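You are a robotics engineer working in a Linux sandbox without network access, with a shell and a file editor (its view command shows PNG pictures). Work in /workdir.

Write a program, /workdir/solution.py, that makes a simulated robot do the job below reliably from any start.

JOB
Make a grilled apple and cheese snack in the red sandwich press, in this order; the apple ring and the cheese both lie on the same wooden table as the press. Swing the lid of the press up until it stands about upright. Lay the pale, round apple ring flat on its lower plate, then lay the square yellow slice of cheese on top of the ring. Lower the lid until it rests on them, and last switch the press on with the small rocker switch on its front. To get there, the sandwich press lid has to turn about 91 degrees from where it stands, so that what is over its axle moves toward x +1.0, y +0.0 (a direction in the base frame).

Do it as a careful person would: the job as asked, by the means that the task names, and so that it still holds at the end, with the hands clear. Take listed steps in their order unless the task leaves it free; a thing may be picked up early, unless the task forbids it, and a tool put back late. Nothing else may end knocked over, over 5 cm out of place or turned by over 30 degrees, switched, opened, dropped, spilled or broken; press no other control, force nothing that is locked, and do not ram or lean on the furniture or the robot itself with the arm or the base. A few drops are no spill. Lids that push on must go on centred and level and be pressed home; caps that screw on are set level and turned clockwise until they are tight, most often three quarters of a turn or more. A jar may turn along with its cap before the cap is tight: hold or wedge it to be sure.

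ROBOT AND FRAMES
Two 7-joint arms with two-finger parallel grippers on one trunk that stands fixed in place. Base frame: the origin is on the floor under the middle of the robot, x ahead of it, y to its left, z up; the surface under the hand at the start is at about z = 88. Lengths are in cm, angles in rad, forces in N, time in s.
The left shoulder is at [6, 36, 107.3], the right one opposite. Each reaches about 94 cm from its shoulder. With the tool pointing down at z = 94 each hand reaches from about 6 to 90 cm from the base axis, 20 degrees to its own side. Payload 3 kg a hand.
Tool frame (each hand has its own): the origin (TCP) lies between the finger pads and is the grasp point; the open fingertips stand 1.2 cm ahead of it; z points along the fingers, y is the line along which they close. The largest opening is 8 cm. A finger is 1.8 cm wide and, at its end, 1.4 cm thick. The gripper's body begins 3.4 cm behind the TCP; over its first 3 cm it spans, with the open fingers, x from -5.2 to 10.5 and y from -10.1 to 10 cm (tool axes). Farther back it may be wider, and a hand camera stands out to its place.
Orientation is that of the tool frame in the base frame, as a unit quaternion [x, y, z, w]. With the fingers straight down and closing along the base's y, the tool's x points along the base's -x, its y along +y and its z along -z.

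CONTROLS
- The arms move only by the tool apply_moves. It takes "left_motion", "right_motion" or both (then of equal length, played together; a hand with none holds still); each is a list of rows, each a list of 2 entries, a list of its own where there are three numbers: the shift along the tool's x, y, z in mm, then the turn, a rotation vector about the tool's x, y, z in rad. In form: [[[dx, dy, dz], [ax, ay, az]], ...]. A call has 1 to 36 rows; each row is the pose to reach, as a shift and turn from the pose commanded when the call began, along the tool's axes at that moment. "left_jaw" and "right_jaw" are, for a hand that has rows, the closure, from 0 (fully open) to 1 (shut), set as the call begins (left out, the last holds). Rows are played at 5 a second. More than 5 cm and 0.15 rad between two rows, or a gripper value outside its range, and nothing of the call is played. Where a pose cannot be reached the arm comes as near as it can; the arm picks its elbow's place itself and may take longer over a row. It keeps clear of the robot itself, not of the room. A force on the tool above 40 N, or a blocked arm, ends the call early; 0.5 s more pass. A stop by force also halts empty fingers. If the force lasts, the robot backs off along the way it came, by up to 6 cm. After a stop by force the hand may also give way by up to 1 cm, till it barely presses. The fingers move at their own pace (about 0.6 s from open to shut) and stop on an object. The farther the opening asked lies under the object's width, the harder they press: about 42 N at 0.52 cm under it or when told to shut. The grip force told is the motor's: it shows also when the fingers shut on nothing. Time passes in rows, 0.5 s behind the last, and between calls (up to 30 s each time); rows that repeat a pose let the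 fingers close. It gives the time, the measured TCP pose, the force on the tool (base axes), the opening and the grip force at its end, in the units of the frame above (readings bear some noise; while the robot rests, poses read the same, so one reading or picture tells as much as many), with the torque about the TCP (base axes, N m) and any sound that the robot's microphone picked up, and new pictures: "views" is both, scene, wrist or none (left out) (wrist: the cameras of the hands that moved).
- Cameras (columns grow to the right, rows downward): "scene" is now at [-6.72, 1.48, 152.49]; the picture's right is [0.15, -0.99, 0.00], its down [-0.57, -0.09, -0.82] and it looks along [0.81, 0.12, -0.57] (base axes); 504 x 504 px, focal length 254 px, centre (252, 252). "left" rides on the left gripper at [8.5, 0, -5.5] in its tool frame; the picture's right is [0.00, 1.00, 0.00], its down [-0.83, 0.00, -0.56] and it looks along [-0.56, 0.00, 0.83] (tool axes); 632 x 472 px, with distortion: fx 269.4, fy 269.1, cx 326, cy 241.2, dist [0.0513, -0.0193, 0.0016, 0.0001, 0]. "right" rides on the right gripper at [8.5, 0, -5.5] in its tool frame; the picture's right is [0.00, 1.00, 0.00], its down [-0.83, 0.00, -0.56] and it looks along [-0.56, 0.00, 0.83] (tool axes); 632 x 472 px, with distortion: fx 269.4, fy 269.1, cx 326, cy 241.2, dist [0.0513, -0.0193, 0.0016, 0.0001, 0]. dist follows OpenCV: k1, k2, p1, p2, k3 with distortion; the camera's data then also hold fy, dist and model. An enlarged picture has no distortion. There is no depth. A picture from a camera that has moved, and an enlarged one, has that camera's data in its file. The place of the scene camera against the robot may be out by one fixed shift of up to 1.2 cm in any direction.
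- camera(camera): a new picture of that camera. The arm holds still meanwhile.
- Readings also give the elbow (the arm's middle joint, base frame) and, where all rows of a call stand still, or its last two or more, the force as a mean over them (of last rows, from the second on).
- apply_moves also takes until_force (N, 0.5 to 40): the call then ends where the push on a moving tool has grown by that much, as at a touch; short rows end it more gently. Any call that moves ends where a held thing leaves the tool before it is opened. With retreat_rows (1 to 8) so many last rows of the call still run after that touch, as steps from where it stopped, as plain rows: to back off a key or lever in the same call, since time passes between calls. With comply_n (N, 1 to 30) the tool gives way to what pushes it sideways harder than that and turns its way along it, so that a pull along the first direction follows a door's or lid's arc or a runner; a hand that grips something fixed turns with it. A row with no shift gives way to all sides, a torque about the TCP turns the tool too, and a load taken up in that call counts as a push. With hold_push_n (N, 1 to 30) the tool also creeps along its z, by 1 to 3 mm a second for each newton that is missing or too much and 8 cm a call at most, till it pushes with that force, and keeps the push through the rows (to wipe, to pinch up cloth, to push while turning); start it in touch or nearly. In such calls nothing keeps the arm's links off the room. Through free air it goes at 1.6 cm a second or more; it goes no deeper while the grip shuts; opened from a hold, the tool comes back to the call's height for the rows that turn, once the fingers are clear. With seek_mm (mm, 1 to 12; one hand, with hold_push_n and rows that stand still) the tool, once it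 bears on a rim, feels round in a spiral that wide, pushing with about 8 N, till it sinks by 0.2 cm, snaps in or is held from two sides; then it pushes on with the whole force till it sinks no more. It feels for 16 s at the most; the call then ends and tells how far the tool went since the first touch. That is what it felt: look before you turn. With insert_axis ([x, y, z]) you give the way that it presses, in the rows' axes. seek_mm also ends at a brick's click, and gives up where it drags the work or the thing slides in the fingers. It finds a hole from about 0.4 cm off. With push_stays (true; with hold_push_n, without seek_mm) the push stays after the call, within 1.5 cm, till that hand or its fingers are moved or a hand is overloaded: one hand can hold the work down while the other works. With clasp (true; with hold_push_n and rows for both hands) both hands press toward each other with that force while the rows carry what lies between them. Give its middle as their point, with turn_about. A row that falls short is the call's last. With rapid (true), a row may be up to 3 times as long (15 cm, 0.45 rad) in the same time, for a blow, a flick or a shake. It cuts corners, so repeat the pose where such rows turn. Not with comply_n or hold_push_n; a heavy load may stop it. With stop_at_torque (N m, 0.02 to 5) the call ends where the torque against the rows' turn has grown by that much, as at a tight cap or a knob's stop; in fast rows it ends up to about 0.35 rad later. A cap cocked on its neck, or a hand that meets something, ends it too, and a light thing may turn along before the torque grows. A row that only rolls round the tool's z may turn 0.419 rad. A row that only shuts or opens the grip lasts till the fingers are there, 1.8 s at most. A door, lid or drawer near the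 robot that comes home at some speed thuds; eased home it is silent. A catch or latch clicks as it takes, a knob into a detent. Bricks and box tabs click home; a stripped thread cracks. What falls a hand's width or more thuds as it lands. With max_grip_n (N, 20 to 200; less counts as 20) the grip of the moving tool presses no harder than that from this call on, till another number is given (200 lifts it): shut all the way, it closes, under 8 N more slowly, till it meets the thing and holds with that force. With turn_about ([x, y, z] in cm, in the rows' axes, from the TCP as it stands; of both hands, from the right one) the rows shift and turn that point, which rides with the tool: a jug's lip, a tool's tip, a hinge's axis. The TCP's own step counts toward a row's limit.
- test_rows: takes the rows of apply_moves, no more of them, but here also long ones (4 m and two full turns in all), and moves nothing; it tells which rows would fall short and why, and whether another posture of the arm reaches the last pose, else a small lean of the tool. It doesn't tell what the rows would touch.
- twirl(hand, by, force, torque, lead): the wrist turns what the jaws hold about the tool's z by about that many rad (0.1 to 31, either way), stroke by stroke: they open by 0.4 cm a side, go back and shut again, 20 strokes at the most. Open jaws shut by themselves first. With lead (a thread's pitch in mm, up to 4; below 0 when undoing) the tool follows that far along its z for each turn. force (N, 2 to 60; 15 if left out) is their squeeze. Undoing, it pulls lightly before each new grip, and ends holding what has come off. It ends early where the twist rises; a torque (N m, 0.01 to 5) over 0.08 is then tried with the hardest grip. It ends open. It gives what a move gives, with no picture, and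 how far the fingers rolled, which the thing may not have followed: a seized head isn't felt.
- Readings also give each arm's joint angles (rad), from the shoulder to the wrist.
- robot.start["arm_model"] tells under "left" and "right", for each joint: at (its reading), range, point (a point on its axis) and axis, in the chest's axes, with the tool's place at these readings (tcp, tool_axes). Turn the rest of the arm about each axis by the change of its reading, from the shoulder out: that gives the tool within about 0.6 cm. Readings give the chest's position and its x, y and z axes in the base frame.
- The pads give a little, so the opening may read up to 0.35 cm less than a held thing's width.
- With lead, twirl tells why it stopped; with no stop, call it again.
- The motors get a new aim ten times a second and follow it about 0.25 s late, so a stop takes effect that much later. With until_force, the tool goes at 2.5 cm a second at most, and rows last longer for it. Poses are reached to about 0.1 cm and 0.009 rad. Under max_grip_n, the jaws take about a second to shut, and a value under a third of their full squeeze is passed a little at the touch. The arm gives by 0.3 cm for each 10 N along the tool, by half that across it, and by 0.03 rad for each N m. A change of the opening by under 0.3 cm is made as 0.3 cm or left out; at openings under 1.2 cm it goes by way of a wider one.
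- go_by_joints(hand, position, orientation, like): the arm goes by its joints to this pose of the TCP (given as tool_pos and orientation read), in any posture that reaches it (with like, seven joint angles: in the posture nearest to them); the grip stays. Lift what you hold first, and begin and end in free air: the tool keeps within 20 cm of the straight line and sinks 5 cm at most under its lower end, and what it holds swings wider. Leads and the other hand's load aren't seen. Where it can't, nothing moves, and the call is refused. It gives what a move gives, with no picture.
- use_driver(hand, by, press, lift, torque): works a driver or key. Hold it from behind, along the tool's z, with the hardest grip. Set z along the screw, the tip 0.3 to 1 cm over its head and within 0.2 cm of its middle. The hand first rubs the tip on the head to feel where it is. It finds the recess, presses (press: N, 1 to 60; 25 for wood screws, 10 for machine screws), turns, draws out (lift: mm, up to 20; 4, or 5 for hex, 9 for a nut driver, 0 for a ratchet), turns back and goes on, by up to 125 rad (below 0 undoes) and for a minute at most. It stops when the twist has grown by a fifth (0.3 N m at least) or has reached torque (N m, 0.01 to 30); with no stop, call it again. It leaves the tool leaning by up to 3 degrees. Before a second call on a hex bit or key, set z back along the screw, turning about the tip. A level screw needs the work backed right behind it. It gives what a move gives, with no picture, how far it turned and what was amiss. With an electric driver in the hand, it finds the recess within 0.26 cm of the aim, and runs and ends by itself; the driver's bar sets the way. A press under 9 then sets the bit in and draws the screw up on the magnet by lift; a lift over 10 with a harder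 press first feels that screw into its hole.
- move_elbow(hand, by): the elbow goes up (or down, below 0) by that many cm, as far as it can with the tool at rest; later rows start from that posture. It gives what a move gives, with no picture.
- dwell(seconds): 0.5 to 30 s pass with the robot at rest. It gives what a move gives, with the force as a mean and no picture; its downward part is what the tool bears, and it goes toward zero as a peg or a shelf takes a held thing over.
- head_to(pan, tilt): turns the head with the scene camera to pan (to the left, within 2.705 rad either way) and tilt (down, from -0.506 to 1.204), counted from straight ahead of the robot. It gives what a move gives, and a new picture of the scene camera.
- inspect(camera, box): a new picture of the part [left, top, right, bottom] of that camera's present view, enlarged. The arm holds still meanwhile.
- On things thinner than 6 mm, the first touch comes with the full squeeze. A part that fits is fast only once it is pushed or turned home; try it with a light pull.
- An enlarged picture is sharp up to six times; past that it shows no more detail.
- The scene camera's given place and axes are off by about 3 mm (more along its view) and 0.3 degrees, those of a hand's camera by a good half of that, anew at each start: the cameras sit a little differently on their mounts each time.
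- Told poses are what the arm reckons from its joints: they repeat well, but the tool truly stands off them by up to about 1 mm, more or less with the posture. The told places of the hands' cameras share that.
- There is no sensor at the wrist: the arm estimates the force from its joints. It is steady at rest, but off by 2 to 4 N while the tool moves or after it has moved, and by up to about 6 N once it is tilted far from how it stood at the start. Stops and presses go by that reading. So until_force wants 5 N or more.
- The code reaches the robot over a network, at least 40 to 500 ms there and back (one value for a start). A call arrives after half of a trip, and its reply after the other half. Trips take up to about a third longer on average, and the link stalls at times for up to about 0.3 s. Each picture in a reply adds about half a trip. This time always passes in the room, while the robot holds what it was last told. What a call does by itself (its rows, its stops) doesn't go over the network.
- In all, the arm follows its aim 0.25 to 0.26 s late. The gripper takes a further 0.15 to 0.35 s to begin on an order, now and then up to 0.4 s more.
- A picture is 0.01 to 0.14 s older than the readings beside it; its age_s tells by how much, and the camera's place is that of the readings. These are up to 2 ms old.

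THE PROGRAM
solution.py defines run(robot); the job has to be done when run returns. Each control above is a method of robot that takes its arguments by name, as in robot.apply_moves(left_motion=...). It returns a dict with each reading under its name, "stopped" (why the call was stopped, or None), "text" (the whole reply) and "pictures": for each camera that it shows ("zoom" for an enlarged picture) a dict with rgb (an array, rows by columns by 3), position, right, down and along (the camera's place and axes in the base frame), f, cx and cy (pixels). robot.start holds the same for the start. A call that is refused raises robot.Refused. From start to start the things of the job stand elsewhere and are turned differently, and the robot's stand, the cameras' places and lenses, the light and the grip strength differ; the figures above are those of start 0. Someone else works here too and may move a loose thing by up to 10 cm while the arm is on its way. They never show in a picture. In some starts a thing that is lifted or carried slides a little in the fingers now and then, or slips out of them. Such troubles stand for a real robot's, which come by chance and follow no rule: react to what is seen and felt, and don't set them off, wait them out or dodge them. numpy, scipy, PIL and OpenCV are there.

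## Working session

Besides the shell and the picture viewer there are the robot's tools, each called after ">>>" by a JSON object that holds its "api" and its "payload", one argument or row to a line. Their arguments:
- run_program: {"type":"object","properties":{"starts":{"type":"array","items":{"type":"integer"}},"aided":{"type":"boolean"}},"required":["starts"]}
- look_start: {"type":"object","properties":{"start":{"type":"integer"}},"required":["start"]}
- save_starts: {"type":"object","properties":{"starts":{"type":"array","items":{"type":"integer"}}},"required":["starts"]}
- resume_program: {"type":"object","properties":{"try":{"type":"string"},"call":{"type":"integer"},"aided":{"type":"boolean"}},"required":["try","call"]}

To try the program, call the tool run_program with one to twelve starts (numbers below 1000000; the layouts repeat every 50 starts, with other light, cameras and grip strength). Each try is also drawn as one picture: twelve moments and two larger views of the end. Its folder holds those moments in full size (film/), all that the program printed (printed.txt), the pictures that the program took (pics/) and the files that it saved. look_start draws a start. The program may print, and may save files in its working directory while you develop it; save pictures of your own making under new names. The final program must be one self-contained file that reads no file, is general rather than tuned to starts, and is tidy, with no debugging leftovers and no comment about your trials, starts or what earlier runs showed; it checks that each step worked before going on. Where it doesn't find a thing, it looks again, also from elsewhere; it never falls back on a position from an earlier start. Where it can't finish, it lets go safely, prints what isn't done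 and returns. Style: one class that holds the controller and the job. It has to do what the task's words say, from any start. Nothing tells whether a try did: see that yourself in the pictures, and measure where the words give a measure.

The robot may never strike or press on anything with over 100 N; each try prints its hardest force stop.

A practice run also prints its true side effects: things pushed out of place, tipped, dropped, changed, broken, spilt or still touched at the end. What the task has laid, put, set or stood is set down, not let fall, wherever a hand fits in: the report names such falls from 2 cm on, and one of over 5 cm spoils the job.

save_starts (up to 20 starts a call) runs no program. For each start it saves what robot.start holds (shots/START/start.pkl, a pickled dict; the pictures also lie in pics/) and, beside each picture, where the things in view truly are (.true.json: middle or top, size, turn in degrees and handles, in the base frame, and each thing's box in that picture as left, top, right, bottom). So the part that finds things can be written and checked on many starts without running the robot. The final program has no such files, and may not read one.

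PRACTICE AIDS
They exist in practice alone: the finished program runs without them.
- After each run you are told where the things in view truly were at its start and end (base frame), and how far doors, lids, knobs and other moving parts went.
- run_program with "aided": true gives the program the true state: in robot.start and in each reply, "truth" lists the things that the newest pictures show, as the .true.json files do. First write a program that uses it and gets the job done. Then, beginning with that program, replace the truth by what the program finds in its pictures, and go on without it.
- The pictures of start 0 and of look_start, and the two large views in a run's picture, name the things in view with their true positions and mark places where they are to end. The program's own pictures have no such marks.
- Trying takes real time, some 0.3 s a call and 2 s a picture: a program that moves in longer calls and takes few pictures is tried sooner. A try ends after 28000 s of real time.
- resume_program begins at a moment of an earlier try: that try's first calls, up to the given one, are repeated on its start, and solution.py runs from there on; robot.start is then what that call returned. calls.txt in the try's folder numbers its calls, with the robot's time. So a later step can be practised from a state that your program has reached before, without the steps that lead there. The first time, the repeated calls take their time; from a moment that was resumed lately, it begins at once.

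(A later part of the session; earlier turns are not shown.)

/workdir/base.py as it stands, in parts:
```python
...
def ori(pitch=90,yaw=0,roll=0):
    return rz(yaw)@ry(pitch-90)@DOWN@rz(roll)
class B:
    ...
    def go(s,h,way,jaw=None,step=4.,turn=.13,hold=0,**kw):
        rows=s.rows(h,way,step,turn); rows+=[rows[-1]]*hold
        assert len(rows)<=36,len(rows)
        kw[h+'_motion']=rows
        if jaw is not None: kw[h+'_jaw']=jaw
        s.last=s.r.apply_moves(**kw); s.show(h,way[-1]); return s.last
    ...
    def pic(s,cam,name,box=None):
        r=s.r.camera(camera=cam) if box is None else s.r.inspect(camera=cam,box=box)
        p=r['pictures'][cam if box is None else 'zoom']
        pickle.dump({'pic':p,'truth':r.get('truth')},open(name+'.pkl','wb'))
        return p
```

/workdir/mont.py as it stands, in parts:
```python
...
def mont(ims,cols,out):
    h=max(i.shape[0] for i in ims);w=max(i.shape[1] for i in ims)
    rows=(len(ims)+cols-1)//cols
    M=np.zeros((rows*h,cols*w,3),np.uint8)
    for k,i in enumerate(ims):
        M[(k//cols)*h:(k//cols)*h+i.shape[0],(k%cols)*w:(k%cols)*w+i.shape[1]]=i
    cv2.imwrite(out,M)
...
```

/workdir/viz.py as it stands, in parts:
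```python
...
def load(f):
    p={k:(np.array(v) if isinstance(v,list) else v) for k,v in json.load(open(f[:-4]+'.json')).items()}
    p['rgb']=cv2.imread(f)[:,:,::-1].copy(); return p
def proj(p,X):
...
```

```bash
cd /workdir; ls runs runs/007_start0 runs/007_start0/pics runs/007_start0/film; cat runs/007_start0/printed.txt | cut -c1-400; ls shots/0 shots/0/pics; cat mont.py; cat lst.py
```

```text
runs:
003_start0
004_start0
005_start0
006_start0
007_start0

runs/007_start0:
calls.txt
film
film.png
pics
printed.txt
solution.py
z0.pkl
z1.pkl

runs/007_start0/film:
00_48s.png
01_62s.png
02_68s.png
03_83s.png
04_95s.png
05_101s.png
06_115s.png
07_124s.png
08_136s.png
09_143s.png
10_152s.png
11_161s.png

runs/007_start0/pics:
089_zoom.json
089_zoom.png
094_left.json
094_left.png
094_scene.json
094_scene.png
095_zoom.json
095_zoom.png
096_left.json
096_left.png
096_scene.json
096_scene.png
097_left.json
097_left.png
097_scene.json
097_scene.png
098_left.json
098_left.png
099_left.json
099_left.png
100_left.json
100_left.png
101_left.json
101_left.png
102_left.json
102_left.png
103_left.json
103_left.png
105_left.json
105_left.png
106_left.json
106_left.png
107_left.json
107_left.png
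108_left.json
108_left.png
109_left.json
109_left.png
109_scene.json
109_scene.png
110_zoom.json
110_zoom.png
t=128.4 right [ 34.99 -37.93 135.05] err [-0.01  0.07  0.05] 0.008 F [-0.2, 0.1, -1.3] T [-0.15, -0.07, 0.13] w 7.96 0.0 q [0.185, -0.714, -0.131, 1.979, -0.091, 1.869, 0.065] None 
t=131.2 left [ 41.94  10.02 118.  ] err [-0.06  0.02  0.  ] 0.008 F [1.3, 2.6, 1.9] T [-0.13, 0.14, -0.23] w 7.98 0.0 q [0.454, -0.368, 0.148, 2.169, 0.054, 1.344, -0.815] None 
t=134.6 left [ 49.29  -9.26 106.99] err [-0.03 -0.08  0.14] 0.004 F [0.2, 0.2, 1.9] T [-0.09, 0.08, -0.05] w 7.98 0.0 q [0.471, 0.068, 0.417, 2.182, -1.548, 0.63, -0.819] None 
t=136.2 left [48.35 -9.15 96.81] err [ 0.03  0.03 -0.04] 0.004 F [0.5, -1.7, 2.9] T [0.27, 0.26, 0.04] w 7.98 0.0 q [0.508, 0.246, 0.414, 2.204, -1.81, 0.716, -0.529] None 
[('sandwich press lid', 3.1, [70.4, 5.0, 98.1]), ('sandwich press switch', -7.0, [58.9, -6.0, 90.8]), ('sandwich press', None, [72.6, 5.0, 91.4])]
t=139.5 left [52.58 -9.72 94.16] err [ 0.06  0.05 -0.04] 0.007 F [0.1, -0.3, 3.1] T [0.31, -0.01, 0.14] w 7.98 0.1 q [0.496, 0.379, 0.379, 2.091, -1.897, 0.716, -0.511] None 
[('sandwich press lid', 3.1, [70.4, 5.0, 98.1]), ('sandwich press switch', -7.0, [58.9, -6.0, 90.8]), ('sandwich press', None, [72.6, 5.0, 91.4])]
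t=142.6 left [ 56.5  -10.32  91.59] err [-0.02  0.04  0.04] 0.005 F [-0.1, -1.4, 2.2] T [0.01, 0.11, 0.26] w 7.98 0.0 q [0.485, 0.504, 0.349, 1.967, -1.943, 0.698, -0.529] None 
[('sandwich press lid', 3.1, [70.4, 5.0, 98.1]), ('sandwich press switch', -7.0, [58.9, -6.0, 90.8]), ('sandwich press', None, [72.6, 5.0, 91.4])]
t=144.1 left [ 57.09 -10.42  91.54] err [-0.03 -0.06 -0.01] 0.005 F [0.0, -0.1, 1.5] T [-0.07, 0.03, 0.13] w 7.98 0.1 q [0.483, 0.517, 0.346, 1.95, -1.943, 0.693, -0.536] None 
[('sandwich press lid', 3.1, [70.4, 5.0, 98.1]), ('sandwich press switch', -7.0, [58.9, -6.0, 90.8]), ('sandwich press', None, [72.6, 5.0, 91.4])]
t=145.6 left [ 57.32 -10.31  91.54] err [ 0.05  0.05 -0.01] 0.005 F [-0.4, -0.7, 1.0] T [-0.03, 0.0, 0.12] w 7.98 0.1 q [0.48, 0.518, 0.344, 1.948, -1.955, 0.688, -0.524] None 
[('sandwich press lid', 3.1, [70.4, 5.0, 98.1]), ('sandwich press switch', -7.0, [58.9, -6.0, 90.8]), ('sandwich press', None, [72.6, 5.0, 91.4])]
t=147.1 left [ 57.4  -10.4   91.54] err [-0.02 -0.04 -0.01] 0.005 F [-1.0, -0.8, 1.3] T [0.02, 0.11, 0.12] w 7.98 0.0 q [0.48, 0.52, 0.344, 1.943, -1.951, 0.688, -0.527] None 
[('sandwich press lid', 3.1, [70.4, 5.0, 98.1]), ('sandwich press switch', -6.9, [58.9, -6.0, 90.8]), ('sandwich press', None, [72.6, 5.0, 91.4])]
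t=148.5 left [ 57.43 -10.42  91.57] err [-0.14 -0.06  0.02] 0.008 F [-3.2, -1.1, 0.8] T [0.05, 0.04, 0.18] w 7.98 0.0 q [0.482, 0.522, 0.344, 1.941, -1.936, 0.691, -0.546] None 
[('sandwich press lid', 3.1, [70.4, 5.0, 98.1]), ('sandwich press switch', -6.7, [58.9, -6.0, 90.8]), ('sandwich press', None, [72.6, 5.0, 91.4])]
t=150.0 left [ 57.42 -10.4   91.57] err [-0.3  -0.04  0.02] 0.002 F [-8.9, -0.2, 1.4] T [0.04, 0.1, 0.36] w 7.98 0.5 q [0.482, 0.52, 0.342, 1.943, -1.95, 0.686, -0.532] None 
[('sandwich press lid', 3.1, [70.4, 5.0, 98.1]), ('sandwich press switch', -5.8, [58.9, -6.0, 90.8]), ('sandwich press', None, [72.6, 5.0, 91.4])]
t=151.5 left [ 57.57 -10.43  91.35] err [-0.3  -0.07 -0.2 ] 0.007 F [-14.1, -0.2, -1.0] T [-0.19, 0.27, 0.51] w 8.0 0.4 q [0.48, 0.529, 0.342, 1.934, -1.944, 0.682, -0.536] None 
[('sandwich press lid', 3.1, [70.4, 5.0, 98.1]), ('sandwich press switch', 7.0, [58.9, -6.0, 90.7]), ('sandwich press', None, [72.6, 5.0, 91.4])]
t=153.0 left [ 58.02 -10.36  91.52] err [ 0.    0.   -0.03] 0.004 F [-14.6, -0.2, -1.8] T [-0.28, 0.14, 0.52] w 8.0 0.7 q [0.476, 0.531, 0.339, 1.927, -1.955, 0.675, -0.538] None 
[('sandwich press lid', 3.1, [70.7, 5.0, 98.1]), ('sandwich press switch', 7.0, [59.4, -6.3, 90.7]), ('sandwich press', None, [72.9, 5.0, 91.4])]
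t=154.4 left [ 58.14 -10.4   91.6 ] err [-0.03 -0.04  0.05] 0.007 F [-15.4, 0.3, -1.4] T [-0.32, 0.03, 0.44] w 8.0 0.8 q [0.476, 0.532, 0.339, 1.922, -1.941, 0.675, -0.557] None 
[('sandwich press lid', 3.1, [70.8, 5.0, 98.1]), ('sandwich press switch', 7.0, [59.6, -6.3, 90.7]), ('sandwich press', None, [73.0, 5.0, 91.4])]
t=155.9 left [ 58.3  -10.37  91.51] err [-0.02 -0.01 -0.04] 0.005 F [-16.3, 0.3, -1.6] T [-0.25, -0.06, 0.48] w 8.0 0.4 q [0.476, 0.536, 0.337, 1.918, -1.955, 0.679, -0.538] None 
[('sandwich press lid', 3.1, [70.9, 5.0, 98.1]), ('sandwich press switch', 7.0, [59.7, -6.4, 90.7]), ('sandwich press', None, [73.0, 5.0, 91.4])]
t=157.4 left [ 58.91 -10.21  91.68] err [0.44 0.15 0.13] 0.005 F [-9.8, 0.6, -0.4] T [-0.16, -0.04, 0.29] w 7.98 0.4 q [0.469, 0.539, 0.333, 1.908, -1.957, 0.665, -0.55] None 
[('sandwich press lid', 3.1, [71.2, 4.9, 98.1]), ('sandwich press switch', 7.0, [60.4, -6.7, 90.7]), ('sandwich press', None, [73.4, 5.0, 91.4])]
time: 157.4
left_tool_pos: [58.91, -10.21, 91.68]
left_orientation: [0.869, 0.09, 0.471, 0.119]
left_contact_force: [-9.8, 0.6, -0.4]
left_mean force: [-10.97, 0.31, -0.5]
left_torque: [-0.16, -0.04, 0.29]
left_grip_width: 7.98
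left_grip_force: 0.4
left_joint angles: [0.469, 0.539, 0.333, 1.908, -1.957, 0.665, -0.55]
left_elbow: [25.19, 23.19, 130.41]
right_tool_pos: [35.0, -37.91, 135.06]
right_orientation: [0.001, 1.0, -0.001, 0.0]
right_contact_force: [-0.3, -1.2, -0.7]
right_mean force: [-0.29, -1.24, -0.64]
right_torque: [-0.07, -0.07, 0.02]
right_grip_width: 7.96
right_grip_force: 0.0
right_joint angles: [0.185, -0.712, -0.131, 1.977, -0.091, 1.871, 0.061]
right_elbow: [-8.01, -39.7, 136.6]
left joints allow a turn about the tool's z of: [3.142, -3.316]
chest position: [-0.03, -0.01, 107.29]
chest axes: [[1.0, 0.0, 0.0002], [0.0, 1.0, 0.0], [-0.0002, 0.0, 1.0]]
head pan, tilt: [0.152, 0.613]
t=161.1 left [48.64 -9.01 96.85] err [0.32 0.17 0.  ] 0.011 F [0.5, 0.4, 2.2] T [0.09, -0.07, -0.13] w 7.98 0.1 q [0.515, 0.246, 0.4, 2.204, -1.829, 0.71, -0.522] None 
[('sandwich press lid', 3.1, [71.2, 4.9, 98.1]), ('sandwich press switch', 7.0, [60.4, -6.7, 90.7]), ('sandwich press', None, [73.4, 5.0, 91.4])]
shots/0:
pics
start.pkl

shots/0/pics:
000_left.json
000_left.png
000_left.true.json
000_right.json
000_right.png
000_right.true.json
000_scene.json
000_scene.png
000_scene.true.json
import sys,cv2,numpy as np
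def mont(ims,cols,out):
    h=max(i.shape[0] for i in ims);w=max(i.shape[1] for i in ims)
    rows=(len(ims)+cols-1)//cols
    M=np.zeros((rows*h,cols*w,3),np.uint8)
    for k,i in enumerate(ims):
        M[(k//cols)*h:(k//cols)*h+i.shape[0],(k%cols)*w:(k%cols)*w+i.shape[1]]=i
    cv2.imwrite(out,M)
if __name__=='__main__':
    out=sys.argv[1];cols=int(sys.argv[2])
    ims=[]
    for f in sys.argv[3:]:
        im=cv2.imread(f); cv2.putText(im,'/'.join(f.split('/')[-3:]),(3,12),0,0.45,(0,255,0),1); ims.append(im)
    mont(ims,cols,out)
import pickle,json,sys,glob,os
import numpy as np
for i in sorted(int(x) for x in os.listdir('shots')):
    s=pickle.load(open(f'shots/{i}/start.pkl','rb'))
    T={}
    for c in ['scene','left','right']:
        for t in json.load(open(f'shots/{i}/pics/000_{c}.true.json'))['things']:
            T.setdefault(t['name'],t)
    l=T.get('sandwich press lid');a=T.get('apple ring');c=T.get('raclette cheese');w=T.get('sandwich press switch')
    print(i,list(set(T)-{'sandwich press lid','apple ring','raclette cheese','sandwich press switch'}),'L',s['left_tool_pos'],'R',s['right_tool_pos'],s['chest position'],s['head pan, tilt'])
    if l: print('   lid',l['centre'],l['handles'],l['pivot'],l['axis'],l['shut_open'],l['now'])
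    if w: print('   sw',w['handles'],w['pivot'],w['axis'],w['now'],w['shut_open'])
    if a: print('   ap',a['centre'],a['size'],a['foot_top_z'])
    if c: print('   ch',c['centre'],c['size'],c['yaw'],c['foot_top_z'])
```

View /workdir/start0/pics/000_scene.png

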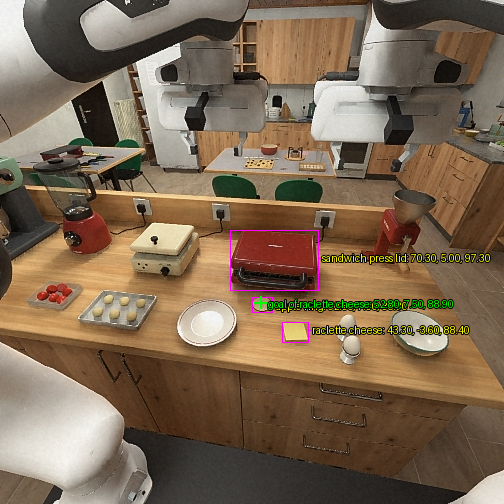

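```bash
cd /workdir; python3 mont.py v/a.png 2 runs/007_start0/pics/095_zoom.png runs/007_start0/pics/110_zoom.png runs/007_start0/pics/094_left.png runs/007_start0/pics/109_left.png; python3 -c "
import cv2;print(cv2.imread('v/a.png').shape)"; ls runs/003_start0/pics runs/005_start0/pics
```

```text
(944, 1264, 3)
runs/003_start0/pics:
000_left.json
000_left.png
000_right.json
000_right.png
000_scene.json
000_scene.png
001_zoom.json
001_zoom.png
004_right.json
004_right.png
007_right.json
007_right.png
008_zoom.json
008_zoom.png
010_right.json
010_right.png
011_zoom.json
011_zoom.png
012_zoom.json
012_zoom.png
016_left.json
016_left.png
017_zoom.json
017_zoom.png
021_right.json
021_right.png

runs/005_start0/pics:
037_scene.json
037_scene.png
038_scene.json
038_scene.png
040_scene.json
040_scene.png
041_right.json
041_right.png
043_right.json
043_right.png
044_right.json
044_right.png
045_right.json
045_right.png
047_right.json
047_right.png
048_right.json
048_right.png
049_right.json
049_right.png
051_right.json
051_right.png
052_right.json
052_right.png
055_scene.json
055_scene.png
056_right.json
056_right.png
058_right.json
058_right.png
059_right.json
059_right.png
060_right.json
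060_right.png
062_right.json
062_right.png
063_right.json
063_right.png
065_right.json
065_right.png
066_right.json
066_right.png
067_right.json
067_right.png
073_left.json
073_left.png
076_left.json
076_left.png
077_left.json
077_left.png
079_left.json
079_left.png
080_left.json
080_left.png
081_left.json
081_left.png
083_left.json
083_left.png
083_scene.json
083_scene.png
084_left.json
084_left.png
084_scene.json
084_scene.png
086_zoom.json
086_zoom.png
```

View /workdir/v/a.png

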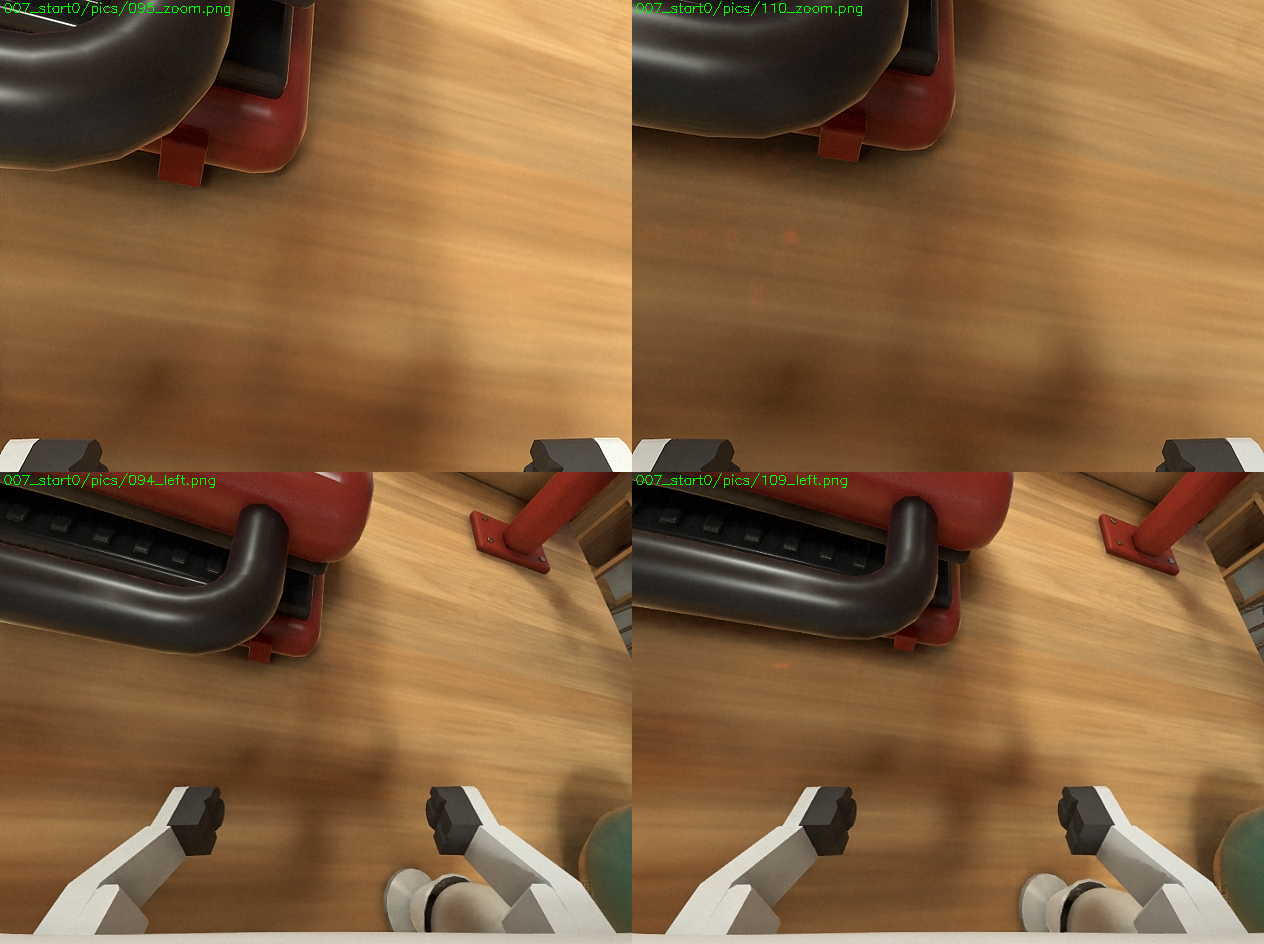

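```bash
cd /workdir; python3 mont.py v/a.png 2 runs/003_start0/pics/007_right.png runs/003_start0/pics/010_right.png runs/003_start0/pics/011_zoom.png runs/003_start0/pics/012_zoom.png; tail -5 runs/007_start0/calls.txt; cat ex1.py | head -40
```

```text
83 154.4 s apply_moves
84 155.9 s apply_moves
85 157.4 s apply_moves
86 161.1 s apply_moves
87 161.3 s inspect
def run(robot):
    b=B(robot)
    print(robot.start['truth'])
    px,py,pz=b.truth['sandwich press lid']['pivot']
    b.pic('scene','s0',[220,220,330,330])
    # the left camera looks at the right hand
    r=b.go('left',[((45,30,135),ori())]); print(r['text']); print(r.keys())
    b.go('right',[((px-40,py-5,110),ori(80))])
    b.pic('right','r1')
    b.go('right',[((px-36,py-9,98),ori(70))])
    b.pic('right','r2')
    b.pic('right','r2z',[226,200,426,400])
    b.go('right',[((px-38,py-9,93.5),ori(60))])
    b.pic('right','r3')
    b.pic('right','r3z',[246,200,406,360])
    b.pic('scene','s1',[220,200,400,380])
    b.go('right',[((px-38,py-9,110),ori(60)),((45,-5,115),ori(90))])
    b.go('left',[((45,22,118),ori(50,-90))])
    b.pic('left','l1')
    b.pic('scene','s2',[180,100,380,300])
    b.go('left',[((45,30,135),ori())])
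    b.go('right',[((px-20,py-28,112),ori(70,60))])
    b.pic('right','r4')
```

View /workdir/v/a.png

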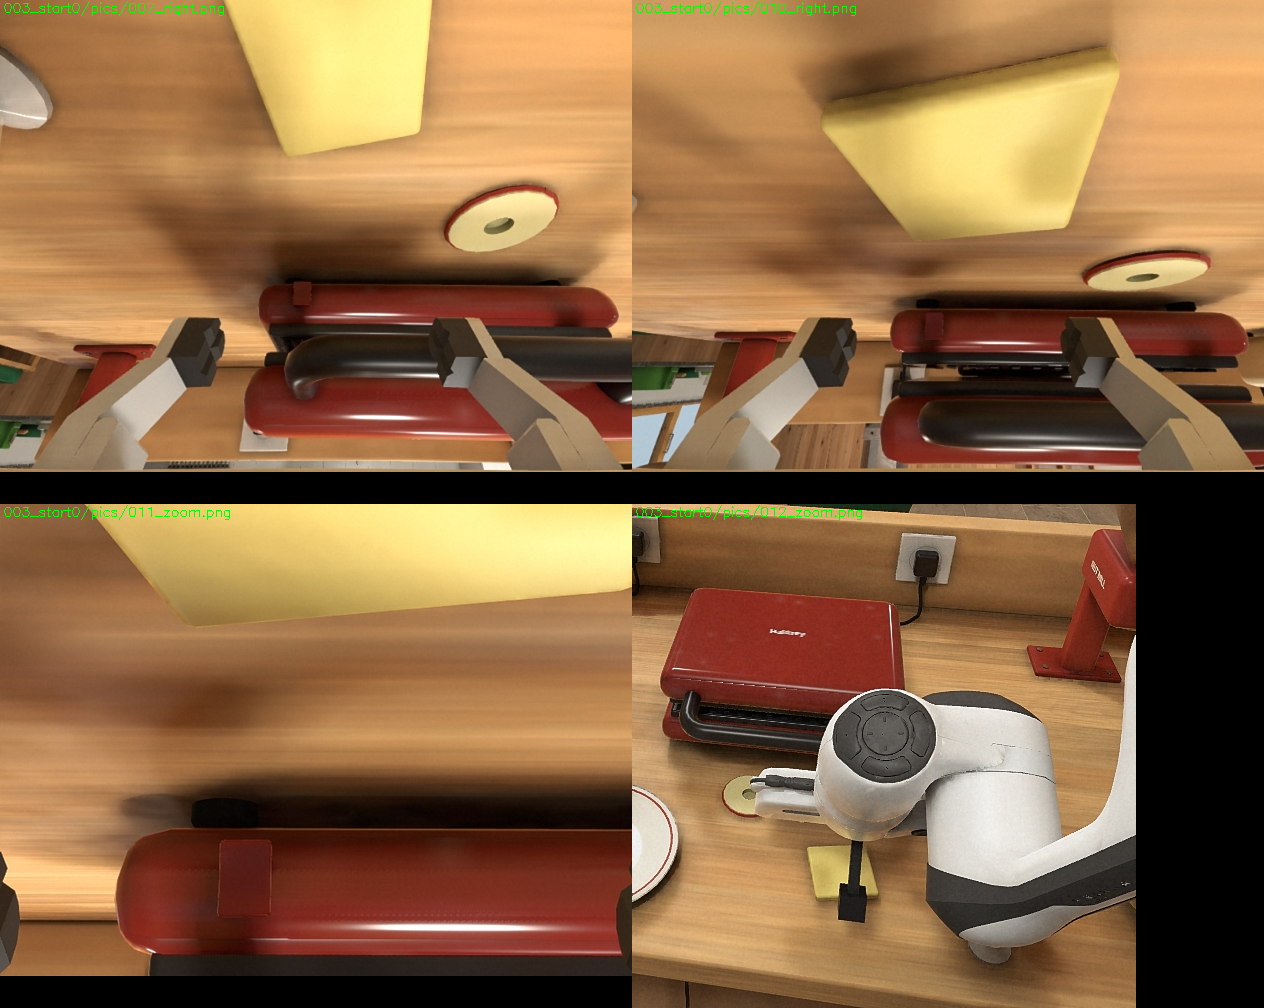

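```bash
cd /workdir; cat > ex6.py <<'EOF'
def run(robot):
    b=B(robot); px,py=85.2,5
    R=ori(32,-8,160)
    b.go('left',[((46,-5,110),R)])
    b.go('left',[((42,py+5,118),ori(90,0,80)),((40,35,130),ori(90,0,20))])
    b.pic('scene','s0',[220,220,330,330])
    b.go('right',[((px-40,py-5,110),ori(80))])
    b.pic('right','r1')
    b.go('right',[((px-36,py-9,98),ori(70))])
    b.pic('right','r2')
    b.pic('right','r2z',[226,200,426,400])
    b.go('right',[((px-38,py-9,94.5),ori(62))])
    b.pic('right','r3')
    b.pic('right','r3z',[246,200,406,360])
    b.go('right',[((px-38,py+4,94.5),ori(62))])
    b.pic('right','r4')
EOF
cat base.py ex6.py > solution.py
```

```text
(no output)
```

>>> {"api": "resume_program", "payload": {
  "try": "runs/007_start0",
  "call": 87,
  "aided": true
}}

```text
start 0: the program ran to its end; ended at 177 s after 13 calls; force stops 0; side effects: none; picture: runs/008_start0/film.png
truly, at the start (base frame, cm): sandwich press lid middle [70.3, 5.0, 97.3], turned to -0.0 degrees (shut 0.0, open 100.0); apple ring middle [52.8, 7.5, 88.3], turned 161.0 degrees; raclette cheese middle [43.3, -3.6, 88.4], turned 12.0 degrees; sandwich press switch middle [58.9, -6.0, 90.8], turned to -7.0 degrees (shut -7.0, open 7.0)
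truly, at the end (base frame, cm): sandwich press lid middle [71.2, 4.9, 98.1], turned to 3.1 degrees (shut 0.0, open 100.0); apple ring middle [71.7, 4.9, 94.1], turned 165.0 degrees; second sandwich press plate top [71.7, 4.9, 93.8], turned -87.0 degrees; raclette cheese middle [71.8, 4.9, 95.0], turned 3.0 degrees; sandwich press switch middle [60.4, -6.7, 90.7], turned to 7.0 degrees (shut -7.0, open 7.0); wafer plate middle [42.0, 23.0, 89.2], turned -90.0 degrees; sandwich press middle [73.4, 5.0, 91.4], turned -87.0 degrees; white egg middle [44.0, -18.0, 94.2], turned -91.0 degrees; egg cup middle [44.0, -18.0, 90.2], turned -90.0 degrees; white egg middle [37.0, -18.0, 94.2], turned -91.0 degrees; egg cup middle [37.0, -18.0, 90.2], turned -90.0 degrees; top tin drawer middle [53.7, -20.0, 73.1], slid to 0.0 (shut 0.0, open 41.0); wafer iron dial middle [59.8, 44.5, 92.2], turned to 0.0 degrees (shut 0.0, open 60.0); chilled dough ball middle [45.6, 46.9, 89.6], turned -91.0 degrees; chilled dough ball middle [40.1, 46.9, 89.6], turned -91.0 degrees; chilled dough ball middle [40.1, 52.7, 89.6], turned -91.0 degrees
truly, parts that move: sandwich press lid turns from 0 (shut) to 100 (open) degrees: -0 at the start, -0 to 3.1 on the way, 3.1 at the end; sandwich press switch turns from -7 (shut) to 7 (open) degrees: -7 at the start, -7 to 7 on the way, 7 at the end; top tin drawer slides from 0 (shut) to 410 (open) mm: 0 at the start, 0 to 0 on the way, 0 at the end; middle tin drawer slides from 0 (shut) to 410 (open) mm: 0 at the start, 0 to 0 on the way, 0 at the end; wafer iron dial turns from 0 (shut) to 60 (open) degrees: 0 at the start, 0 to 0 on the way, 0 at the end; nut mill crank turns from 0 (shut) to 360 (open) degrees: 0 at the start, 0 to 0 on the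 way, 0 at the end
t=162.8 left [ 46.06  -5.09 109.99] err [ 0.06 -0.09 -0.01] 0.007 F [0.7, 0.0, 2.1] T [0.08, 0.03, 0.13] w 7.98 0.2 q [0.476, -0.145, 0.386, 2.344, -1.438, 0.56, -0.901] None 
t=168.0 left [ 39.77  35.08 130.  ] err [-0.23  0.08  0.  ] 0.009 F [-0.6, 0.0, 1.1] T [-0.02, -0.34, -0.2] w 7.98 0.0 q [0.134, -0.635, -0.07, 2.077, -0.037, 1.698, -0.269] None 
t=171.3 right [4.5190e+01 7.0000e-02 1.1002e+02] err [-0.01  0.07  0.02] 0.007 F [-0.5, 0.3, 0.0] T [-0.15, -0.15, 0.13] w 7.96 0.0 q [0.291, -0.145, 0.468, 2.176, -0.061, 0.974, 0.791] None 
t=172.9 right [49.26 -3.97 98.03] err [0.06 0.03 0.03] 0.005 F [-1.5, -2.7, 0.7] T [0.04, -0.17, 0.22] w 7.96 0.1 q [0.204, 0.003, 0.449, 2.407, -0.457, 0.489, 1.033] None 
t=174.3 right [47.18 -3.97 94.55] err [-0.02  0.03  0.05] 0.005 F [-0.6, 0.1, -0.9] T [-0.24, -0.15, 0.25] w 7.96 0.2 q [0.211, 0.037, 0.436, 2.477, -0.951, 0.374, 1.494] None 
t=176.8 right [47.21  8.86 94.44] err [ 0.01 -0.14 -0.06] 0.004 F [-1.6, 1.7, -1.3] T [-0.4, -0.2, 0.11] w 7.96 0.0 q [0.379, 0.293, 0.503, 2.142, -0.965, 0.618, 1.611] None
```

```bash
cd /workdir; ls runs/008_start0/pics | tail -14; python3 mont.py v/a.png 3 $(ls runs/008_start0/pics/*.png | tail -7 | grep -v XXX | head -7 | sed -n '1p;3,7p')
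```

```text
118_zoom.json
118_zoom.png
120_right.json
120_right.png
122_right.json
122_right.png
123_zoom.json
123_zoom.png
125_right.json
125_right.png
126_zoom.json
126_zoom.png
128_right.json
128_right.png
```

View /workdir/v/a.png

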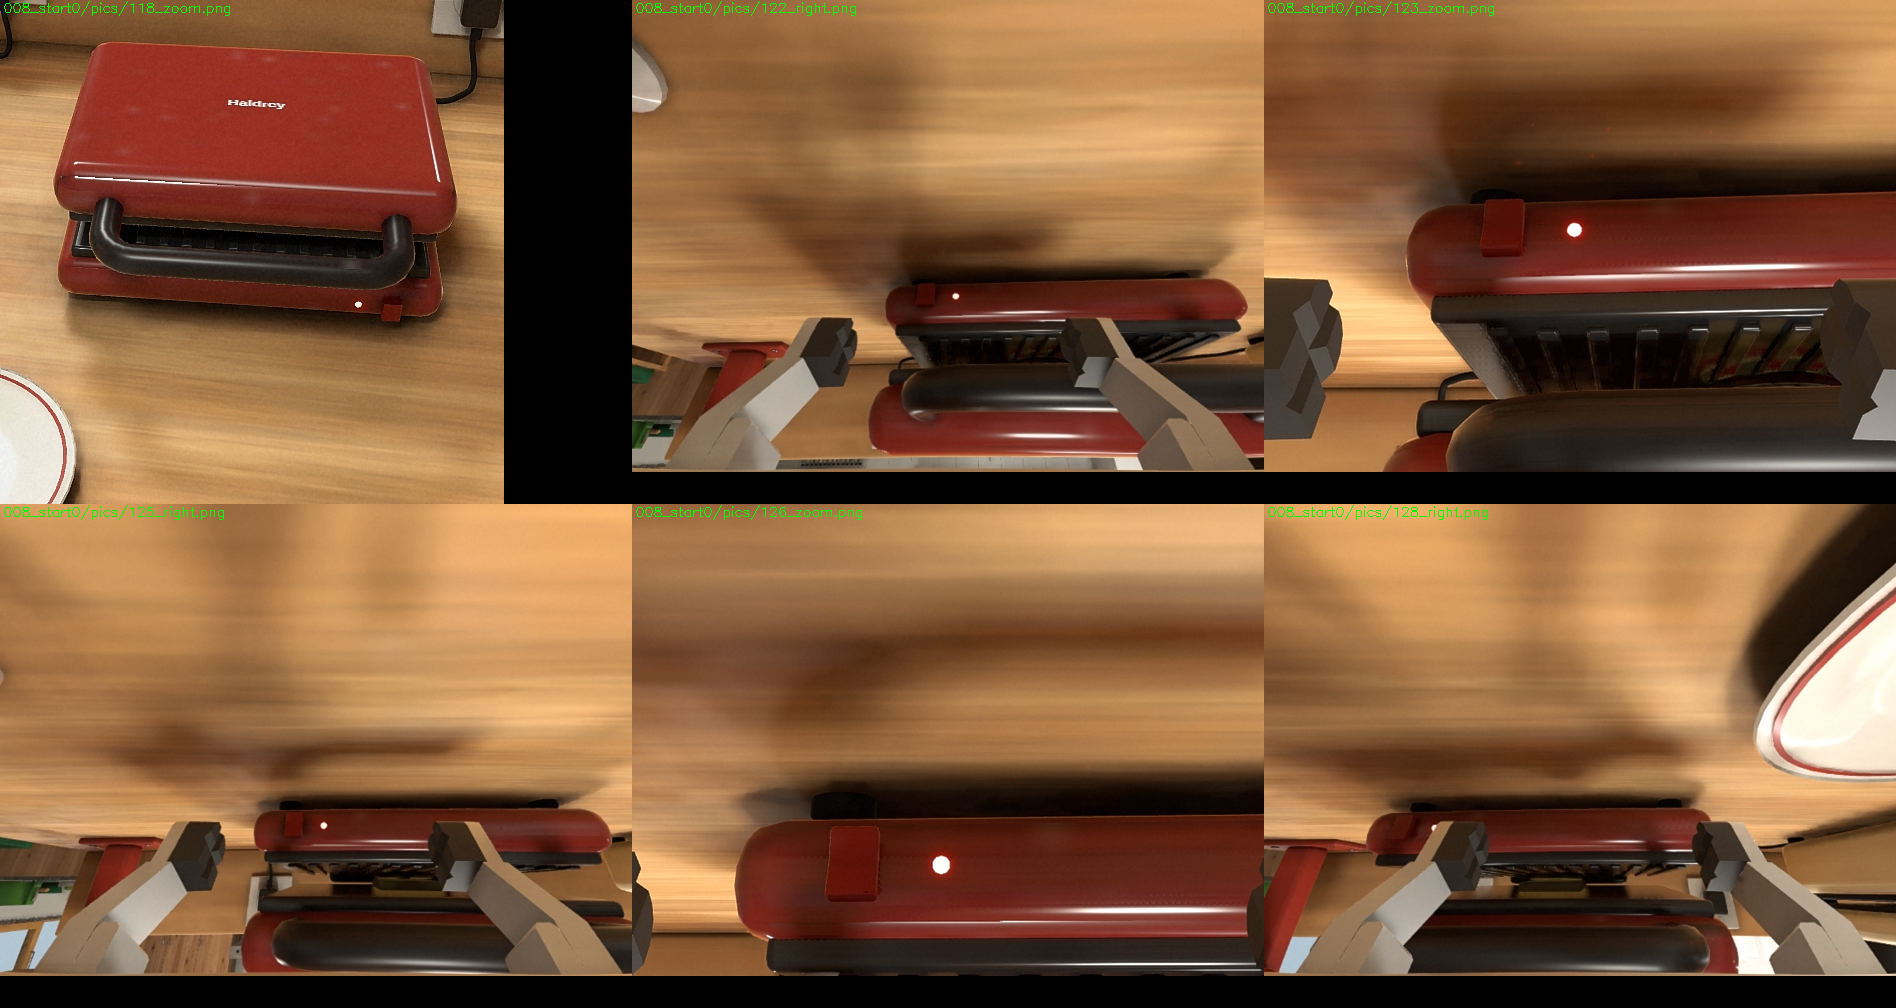

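```bash
cd /workdir; cat > t7.py <<'EOF'
from viz import *
import os
def truth(i):
    T={}
    for c in ['scene','left','right']:
        for t in json.load(open(f'shots/{i}/pics/000_{c}.true.json'))['things']: T.setdefault(t['name'],t)
    return T
if __name__=='__main__':
  for i in range(35):
    T=truth(i); pv=np.array(T['sandwich press lid']['pivot']); a=T.get('apple ring'); c=T.get('raclette cheese')
    if not a or not c: print(i,'missing',list(T)); continue
    A=np.array(a['centre']);C=np.array(c['centre'])
    s=f"{i:2d} pv {pv[:2]} ring {(A-pv)[:2].round(1)} ch {(C-pv)[:2].round(1)} yaw {c['yaw']%90:3.0f} d {np.linalg.norm(A-C):.1f} cam {np.round(json.load(open(f'shots/{i}/pics/000_scene.json'))['position'],1)}"
    print(s)
    for cam in ['right']:
        p=load(f'shots/{i}/pics/000_{cam}.png')
        def col(X):
            uv=proj(p,np.array(X)); uv=uv[np.isfinite(uv).all(1)].round().astype(int); h,w=p['rgb'].shape[:2]
            uv=uv[(uv[:,0]>=0)&(uv[:,0]<w)&(uv[:,1]>=0)&(uv[:,1]<h)]
            return np.median(p['rgb'][uv[:,1],uv[:,0]],0).astype(int) if len(uv) else None
        t=np.linspace(0,6.28,20); circ=np.c_[np.cos(t),np.sin(t),0*t]
        print('      ',cam,'ring',col(A+2*circ+[0,0,.3]),'ch',col(C+2*circ+[0,0,.45]),'wood',col(C+6*circ-[0,0,.45]),'red',col(pv+[-13,0,4.5]+circ*[9,12,0]),'bar',col([pv+[-30.1,y,2] for y in range(-8,8)]))
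EOF
python3 t7.py
```

```text
 0 pv [84.4  5. ] ring [-31.6   2.5] ch [-41.1  -8.6] yaw  12 d 14.6 cam [ -6.7   1.5 152.5]
       right ring [191 170 113] ch [246 217 123] wood [208 158 101] red [151  65  52] bar [64 59 55]
 1 pv [74.4  0. ] ring [-49.2  -7.6] ch [-36.   -8.9] yaw  83 d 13.3 cam [ -7.1  -0.6 151.5]
       right ring [255 254 196] ch [237 214 125] wood [208 158 101] red [169  73  61] bar [49 49 48]
 2 pv [84.3 -5. ] ring [-31.2  -9.7] ch [-47.3   0.6] yaw  72 d 19.1 cam [ -6.9  -2.3 152.4]
       right ring [213 193 137] ch [255 246 154] wood [240 181 122] red [156  61  50] bar [61 56 53]
 3 pv [79.3 -5. ] ring [-30.7  -1.3] ch [-49.8  -4.1] yaw  31 d 19.3 cam [ -7.1  -0.5 151.5]
       right ring [223 203 147] ch [255 246 164] wood [244 187 129] red [179  70  57] bar [70 66 66]
 4 pv [74.4  0. ] ring [-50.7   2. ] ch [-33.7  -0.1] yaw  46 d 17.1 cam [ -7.2  -0.7 151.4]
       right ring None ch [242 203 111] wood [205 148  93] red [171  62  47] bar [65 57 53]
 5 pv [74.4  0. ] ring [-49.2 -11.6] ch [-35.   -6.4] yaw   2 d 15.1 cam [ -7.1   1.8 151.7]
       right ring [255 255 211] ch [232 212 132] wood [202 161 114] red [165  69  62] bar [51 51 53]
 6 pv [84.4  5. ] ring [-48.8 -14.3] ch [-30.4  -9.2] yaw  18 d 19.1 cam [ -6.6  -1.5 152.7]
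       right ring [255 255 209] ch [214 192 113] wood [187 145 100] red [165  69  58] bar [53 51 54]
 7 pv [79.4 -5. ] ring [-50.2 -13.7] ch [-34.5  -2.3] yaw  36 d 19.4 cam [ -6.6  -1.  152.5]
       right ring [236 225 169] ch [213 189 107] wood [186 140  90] red [145  64  52] bar [45 43 41]
 8 pv [79.4 10. ] ring [-31.8 -24.4] ch [-46.3   1.7] yaw   1 d 29.9 cam [ -6.7   1.  152.5]
       right ring [220 221 162] ch [233 229 145] wood [190 152  99] red [137  57  46] bar [59 61 60]
 9 pv [79.4 -5. ] ring [-32.3 -20.5] ch [-30.9  -1.8] yaw  61 d 18.8 cam [-6.500e+00 -1.000e-01  1.528e+02]
       right ring [236 205 141] ch [209 169  93] wood [176 123  78] red [157  59  46] bar [53 43 39]
10 pv [79.4  0. ] ring [-50.2  -1.6] ch [-31.5  -6.3] yaw  12 d 19.3 cam [ -6.9  -0.6 151.9]
       right ring [248 243 188] ch [208 184 105] wood [177 136  90] red [152  60  49] bar [81 79 79]
11 pv [79.4  0. ] ring [-48.1  -7.3] ch [-31.1  -6.2] yaw  54 d 17.0 cam [ -7.6  -1.8 150.9]
       right ring [255 255 212] ch [204 183 109] wood [177 139  95] red [148  62  54] bar [49 46 46]
12 pv [84.4  5. ] ring [-49.8 -13.5] ch [-33.   -6.4] yaw  25 d 18.2 cam [ -6.8  -1.3 152.2]
       right ring [255 255 199] ch [217 187 101] wood [193 141  88] red [170  84  72] bar [85 80 76]
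13 pv [74.4  0. ] ring [-46.8  -1.7] ch [-33.8   2.3] yaw  69 d 13.6 cam [ -7.1  -0.5 151.5]
       right ring [254 255 188] ch [235 216 120] wood [195 155  98] red [160  65  51] bar [74 75 72]
14 pv [79.4  0. ] ring [-45.    2.3] ch [-32.7  -5.3] yaw  24 d 14.5 cam [ -6.7   0.8 152.3]
       right ring [235 219 165] ch [198 170  99] wood [173 129  89] red [142  58  50] bar [73 70 70]
15 pv [74.3 -5. ] ring [-46.5 -13.2] ch [-31.3   0. ] yaw  63 d 20.1 cam [ -7.7  -2.4 151. ]
       right ring None ch [196 169  93] wood [157 115  76] red [148  49  37] bar [70 67 65]
16 pv [79.4  0. ] ring [-37.   -8.7] ch [-35.    1.8] yaw  13 d 10.7 cam [ -6.4  -0.7 153. ]
       right ring [241 234 176] ch [233 214 129] wood [200 160 110] red [157  73  66] bar [83 85 86]
17 pv [79.4  0. ] ring [-32.1  -5. ] ch [-47.2 -13.7] yaw  71 d 17.4 cam [ -7.3  -0.8 151.2]
       right ring [174 165 126] ch [221 203 126] wood [179 138  96] red [122  55  52] bar [62 62 65]
18 pv [79.4  0. ] ring [-31.6 -22.1] ch [-37.6  -0.1] yaw  54 d 22.8 cam [ -6.7  -1.6 152.6]
       right ring [252 250 193] ch [242 226 140] wood [218 179 128] red [165  82  75] bar [103 107 112]
19 pv [74.3 -5. ] ring [-30.4 -21.1] ch [-33.7  -2.5] yaw  80 d 18.9 cam [ -7.   -1.  151.7]
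       right ring [214 197 138] ch [211 184 105] wood [176 130  88] red [146  52  40] bar [68 64 63]
20 pv [79.4 10. ] ring [-31.6 -26.3] ch [-41.1   1.5] yaw  47 d 29.4 cam [ -7.1  -0.2 151.5]
       right ring [229 221 166] ch [228 212 131] wood [200 157 108] red [151  62  50] bar [95 93 90]
21 pv [84.4  0. ] ring [-35.9  -8.2] ch [-49.3  -2.6] yaw  77 d 14.5 cam [ -6.8   0.3 152.1]
       right ring [235 231 173] ch [251 248 171] wood [231 189 129] red [163  71  61] bar [76 78 79]
22 pv [84.4  5. ] ring [-31.3 -20.9] ch [-31.8  -6. ] yaw  85 d 14.9 cam [ -6.9   0.9 151.9]
       right ring [225 198 131] ch [184 153  78] wood [155 106  63] red [156  74  59] bar [56 50 43]
23 pv [79.4 -5. ] ring [-47.2  -3.6] ch [-31.5   3.6] yaw  14 d 17.3 cam [ -6.9  -1.5 152. ]
       right ring [244 236 180] ch [203 175  99] wood [174 132  85] red [146  61  50] bar [128 125 124]
24 pv [79.3 -5. ] ring [-49.4  -8. ] ch [-47.5   1.5] yaw  75 d 9.7 cam [ -7.3   0.9 151.1]
       right ring [235 218 152] ch [236 207 115] wood [204 149  90] red [138  49  35] bar [53 49 42]
25 pv [74.4  0. ] ring [-37.7 -11. ] ch [-35.1   3.3] yaw  65 d 14.5 cam [ -6.6  -0.4 152.6]
       right ring [238 216 147] ch [238 205 113] wood [215 155  95] red [178  72  57] bar [122 115 109]
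26 pv [79.4  0. ] ring [-28.1 -21.1] ch [-49.3 -11.7] yaw  13 d 23.2 cam [-6.80e+00  1.00e-01  1.52e+02]
       right ring [243 220 154] ch [255 239 153] wood [229 172 114] red [169  61  49] bar [56 51 48]
27 pv [79.4  5. ] ring [-30.6  -8.9] ch [-39.5   2.4] yaw  58 d 14.4 cam [ -6.9   0.6 151.8]
       right ring [247 219 152] ch [255 253 152] wood [252 185 118] red [191  78  62] bar [101  94  89]
28 pv [79.3 -5. ] ring [-33.4  -9.5] ch [-43.1  -3.7] yaw  69 d 11.3 cam [ -6.8  -0.6 152. ]
       right ring [195 179 125] ch [217 197 119] wood [192 144  92] red [137  50  39] bar [62 57 55]
29 pv [84.4  0. ] ring [-31.1  -5.9] ch [-42.3 -15.5] yaw   1 d 14.8 cam [ -6.8  -0.3 152.2]
       right ring [196 184 130] ch [247 234 145] wood [215 168 110] red [151  59  47] bar [68 65 61]
30 pv [74.4  5. ] ring [-36.3 -10.8] ch [-42.2  -0.2] yaw  33 d 12.1 cam [ -6.8  -1.4 152.3]
       right ring [160 141  98] ch [174 151  86] wood [147 106  66] red [103  30  21] bar [30 24 21]
31 pv [79.4  0. ] ring [-33.4   2.5] ch [-30.3  -8.1] yaw   2 d 11.0 cam [ -6.5  -1.5 153.1]
       right ring [220 210 158] ch [200 181 106] wood [177 138  91] red [147  58  46] bar [71 70 71]
32 pv [74.4  5. ] ring [-31.2 -13.8] ch [-36.6   4. ] yaw  85 d 18.6 cam [ -6.9   2.4 152.4]
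       right ring [213 197 147] ch [218 200 129] wood [192 145 101] red [158  75  70] bar [71 67 69]
33 pv [79.4  0. ] ring [-48.6 -15.8] ch [-32.6  -1.6] yaw   8 d 21.4 cam [ -7.1  -2.4 152.2]
       right ring [255 247 177] ch [229 194 103] wood [203 149  96] red [166  70  57] bar [72 67 61]
34 pv [79.4  5. ] ring [-38.1 -11.5] ch [-49.6   1.4] yaw  81 d 17.3 cam [ -7.3  -0.9 151.2]
       right ring [232 212 147] ch [252 233 139] wood [224 167 102] red [152  65  54] bar [79 77 71]
```

```bash
cd /workdir; python3 - <<'EOF'
import cv2,numpy as np
from mont import mont
ims=[]
for i in [1,4,7,10,13,16,19,22,25,28,31,34]:
    im=cv2.imread(f'shots/{i}/pics/000_right.png'); im=cv2.resize(im,None,fx=.75,fy=.75,interpolation=cv2.INTER_AREA); cv2.putText(im,str(i),(3,14),0,.5,(0,255,0),1); ims.append(im)
mont(ims,4,'v/a.png')
EOF
```

```text
(no output)
```

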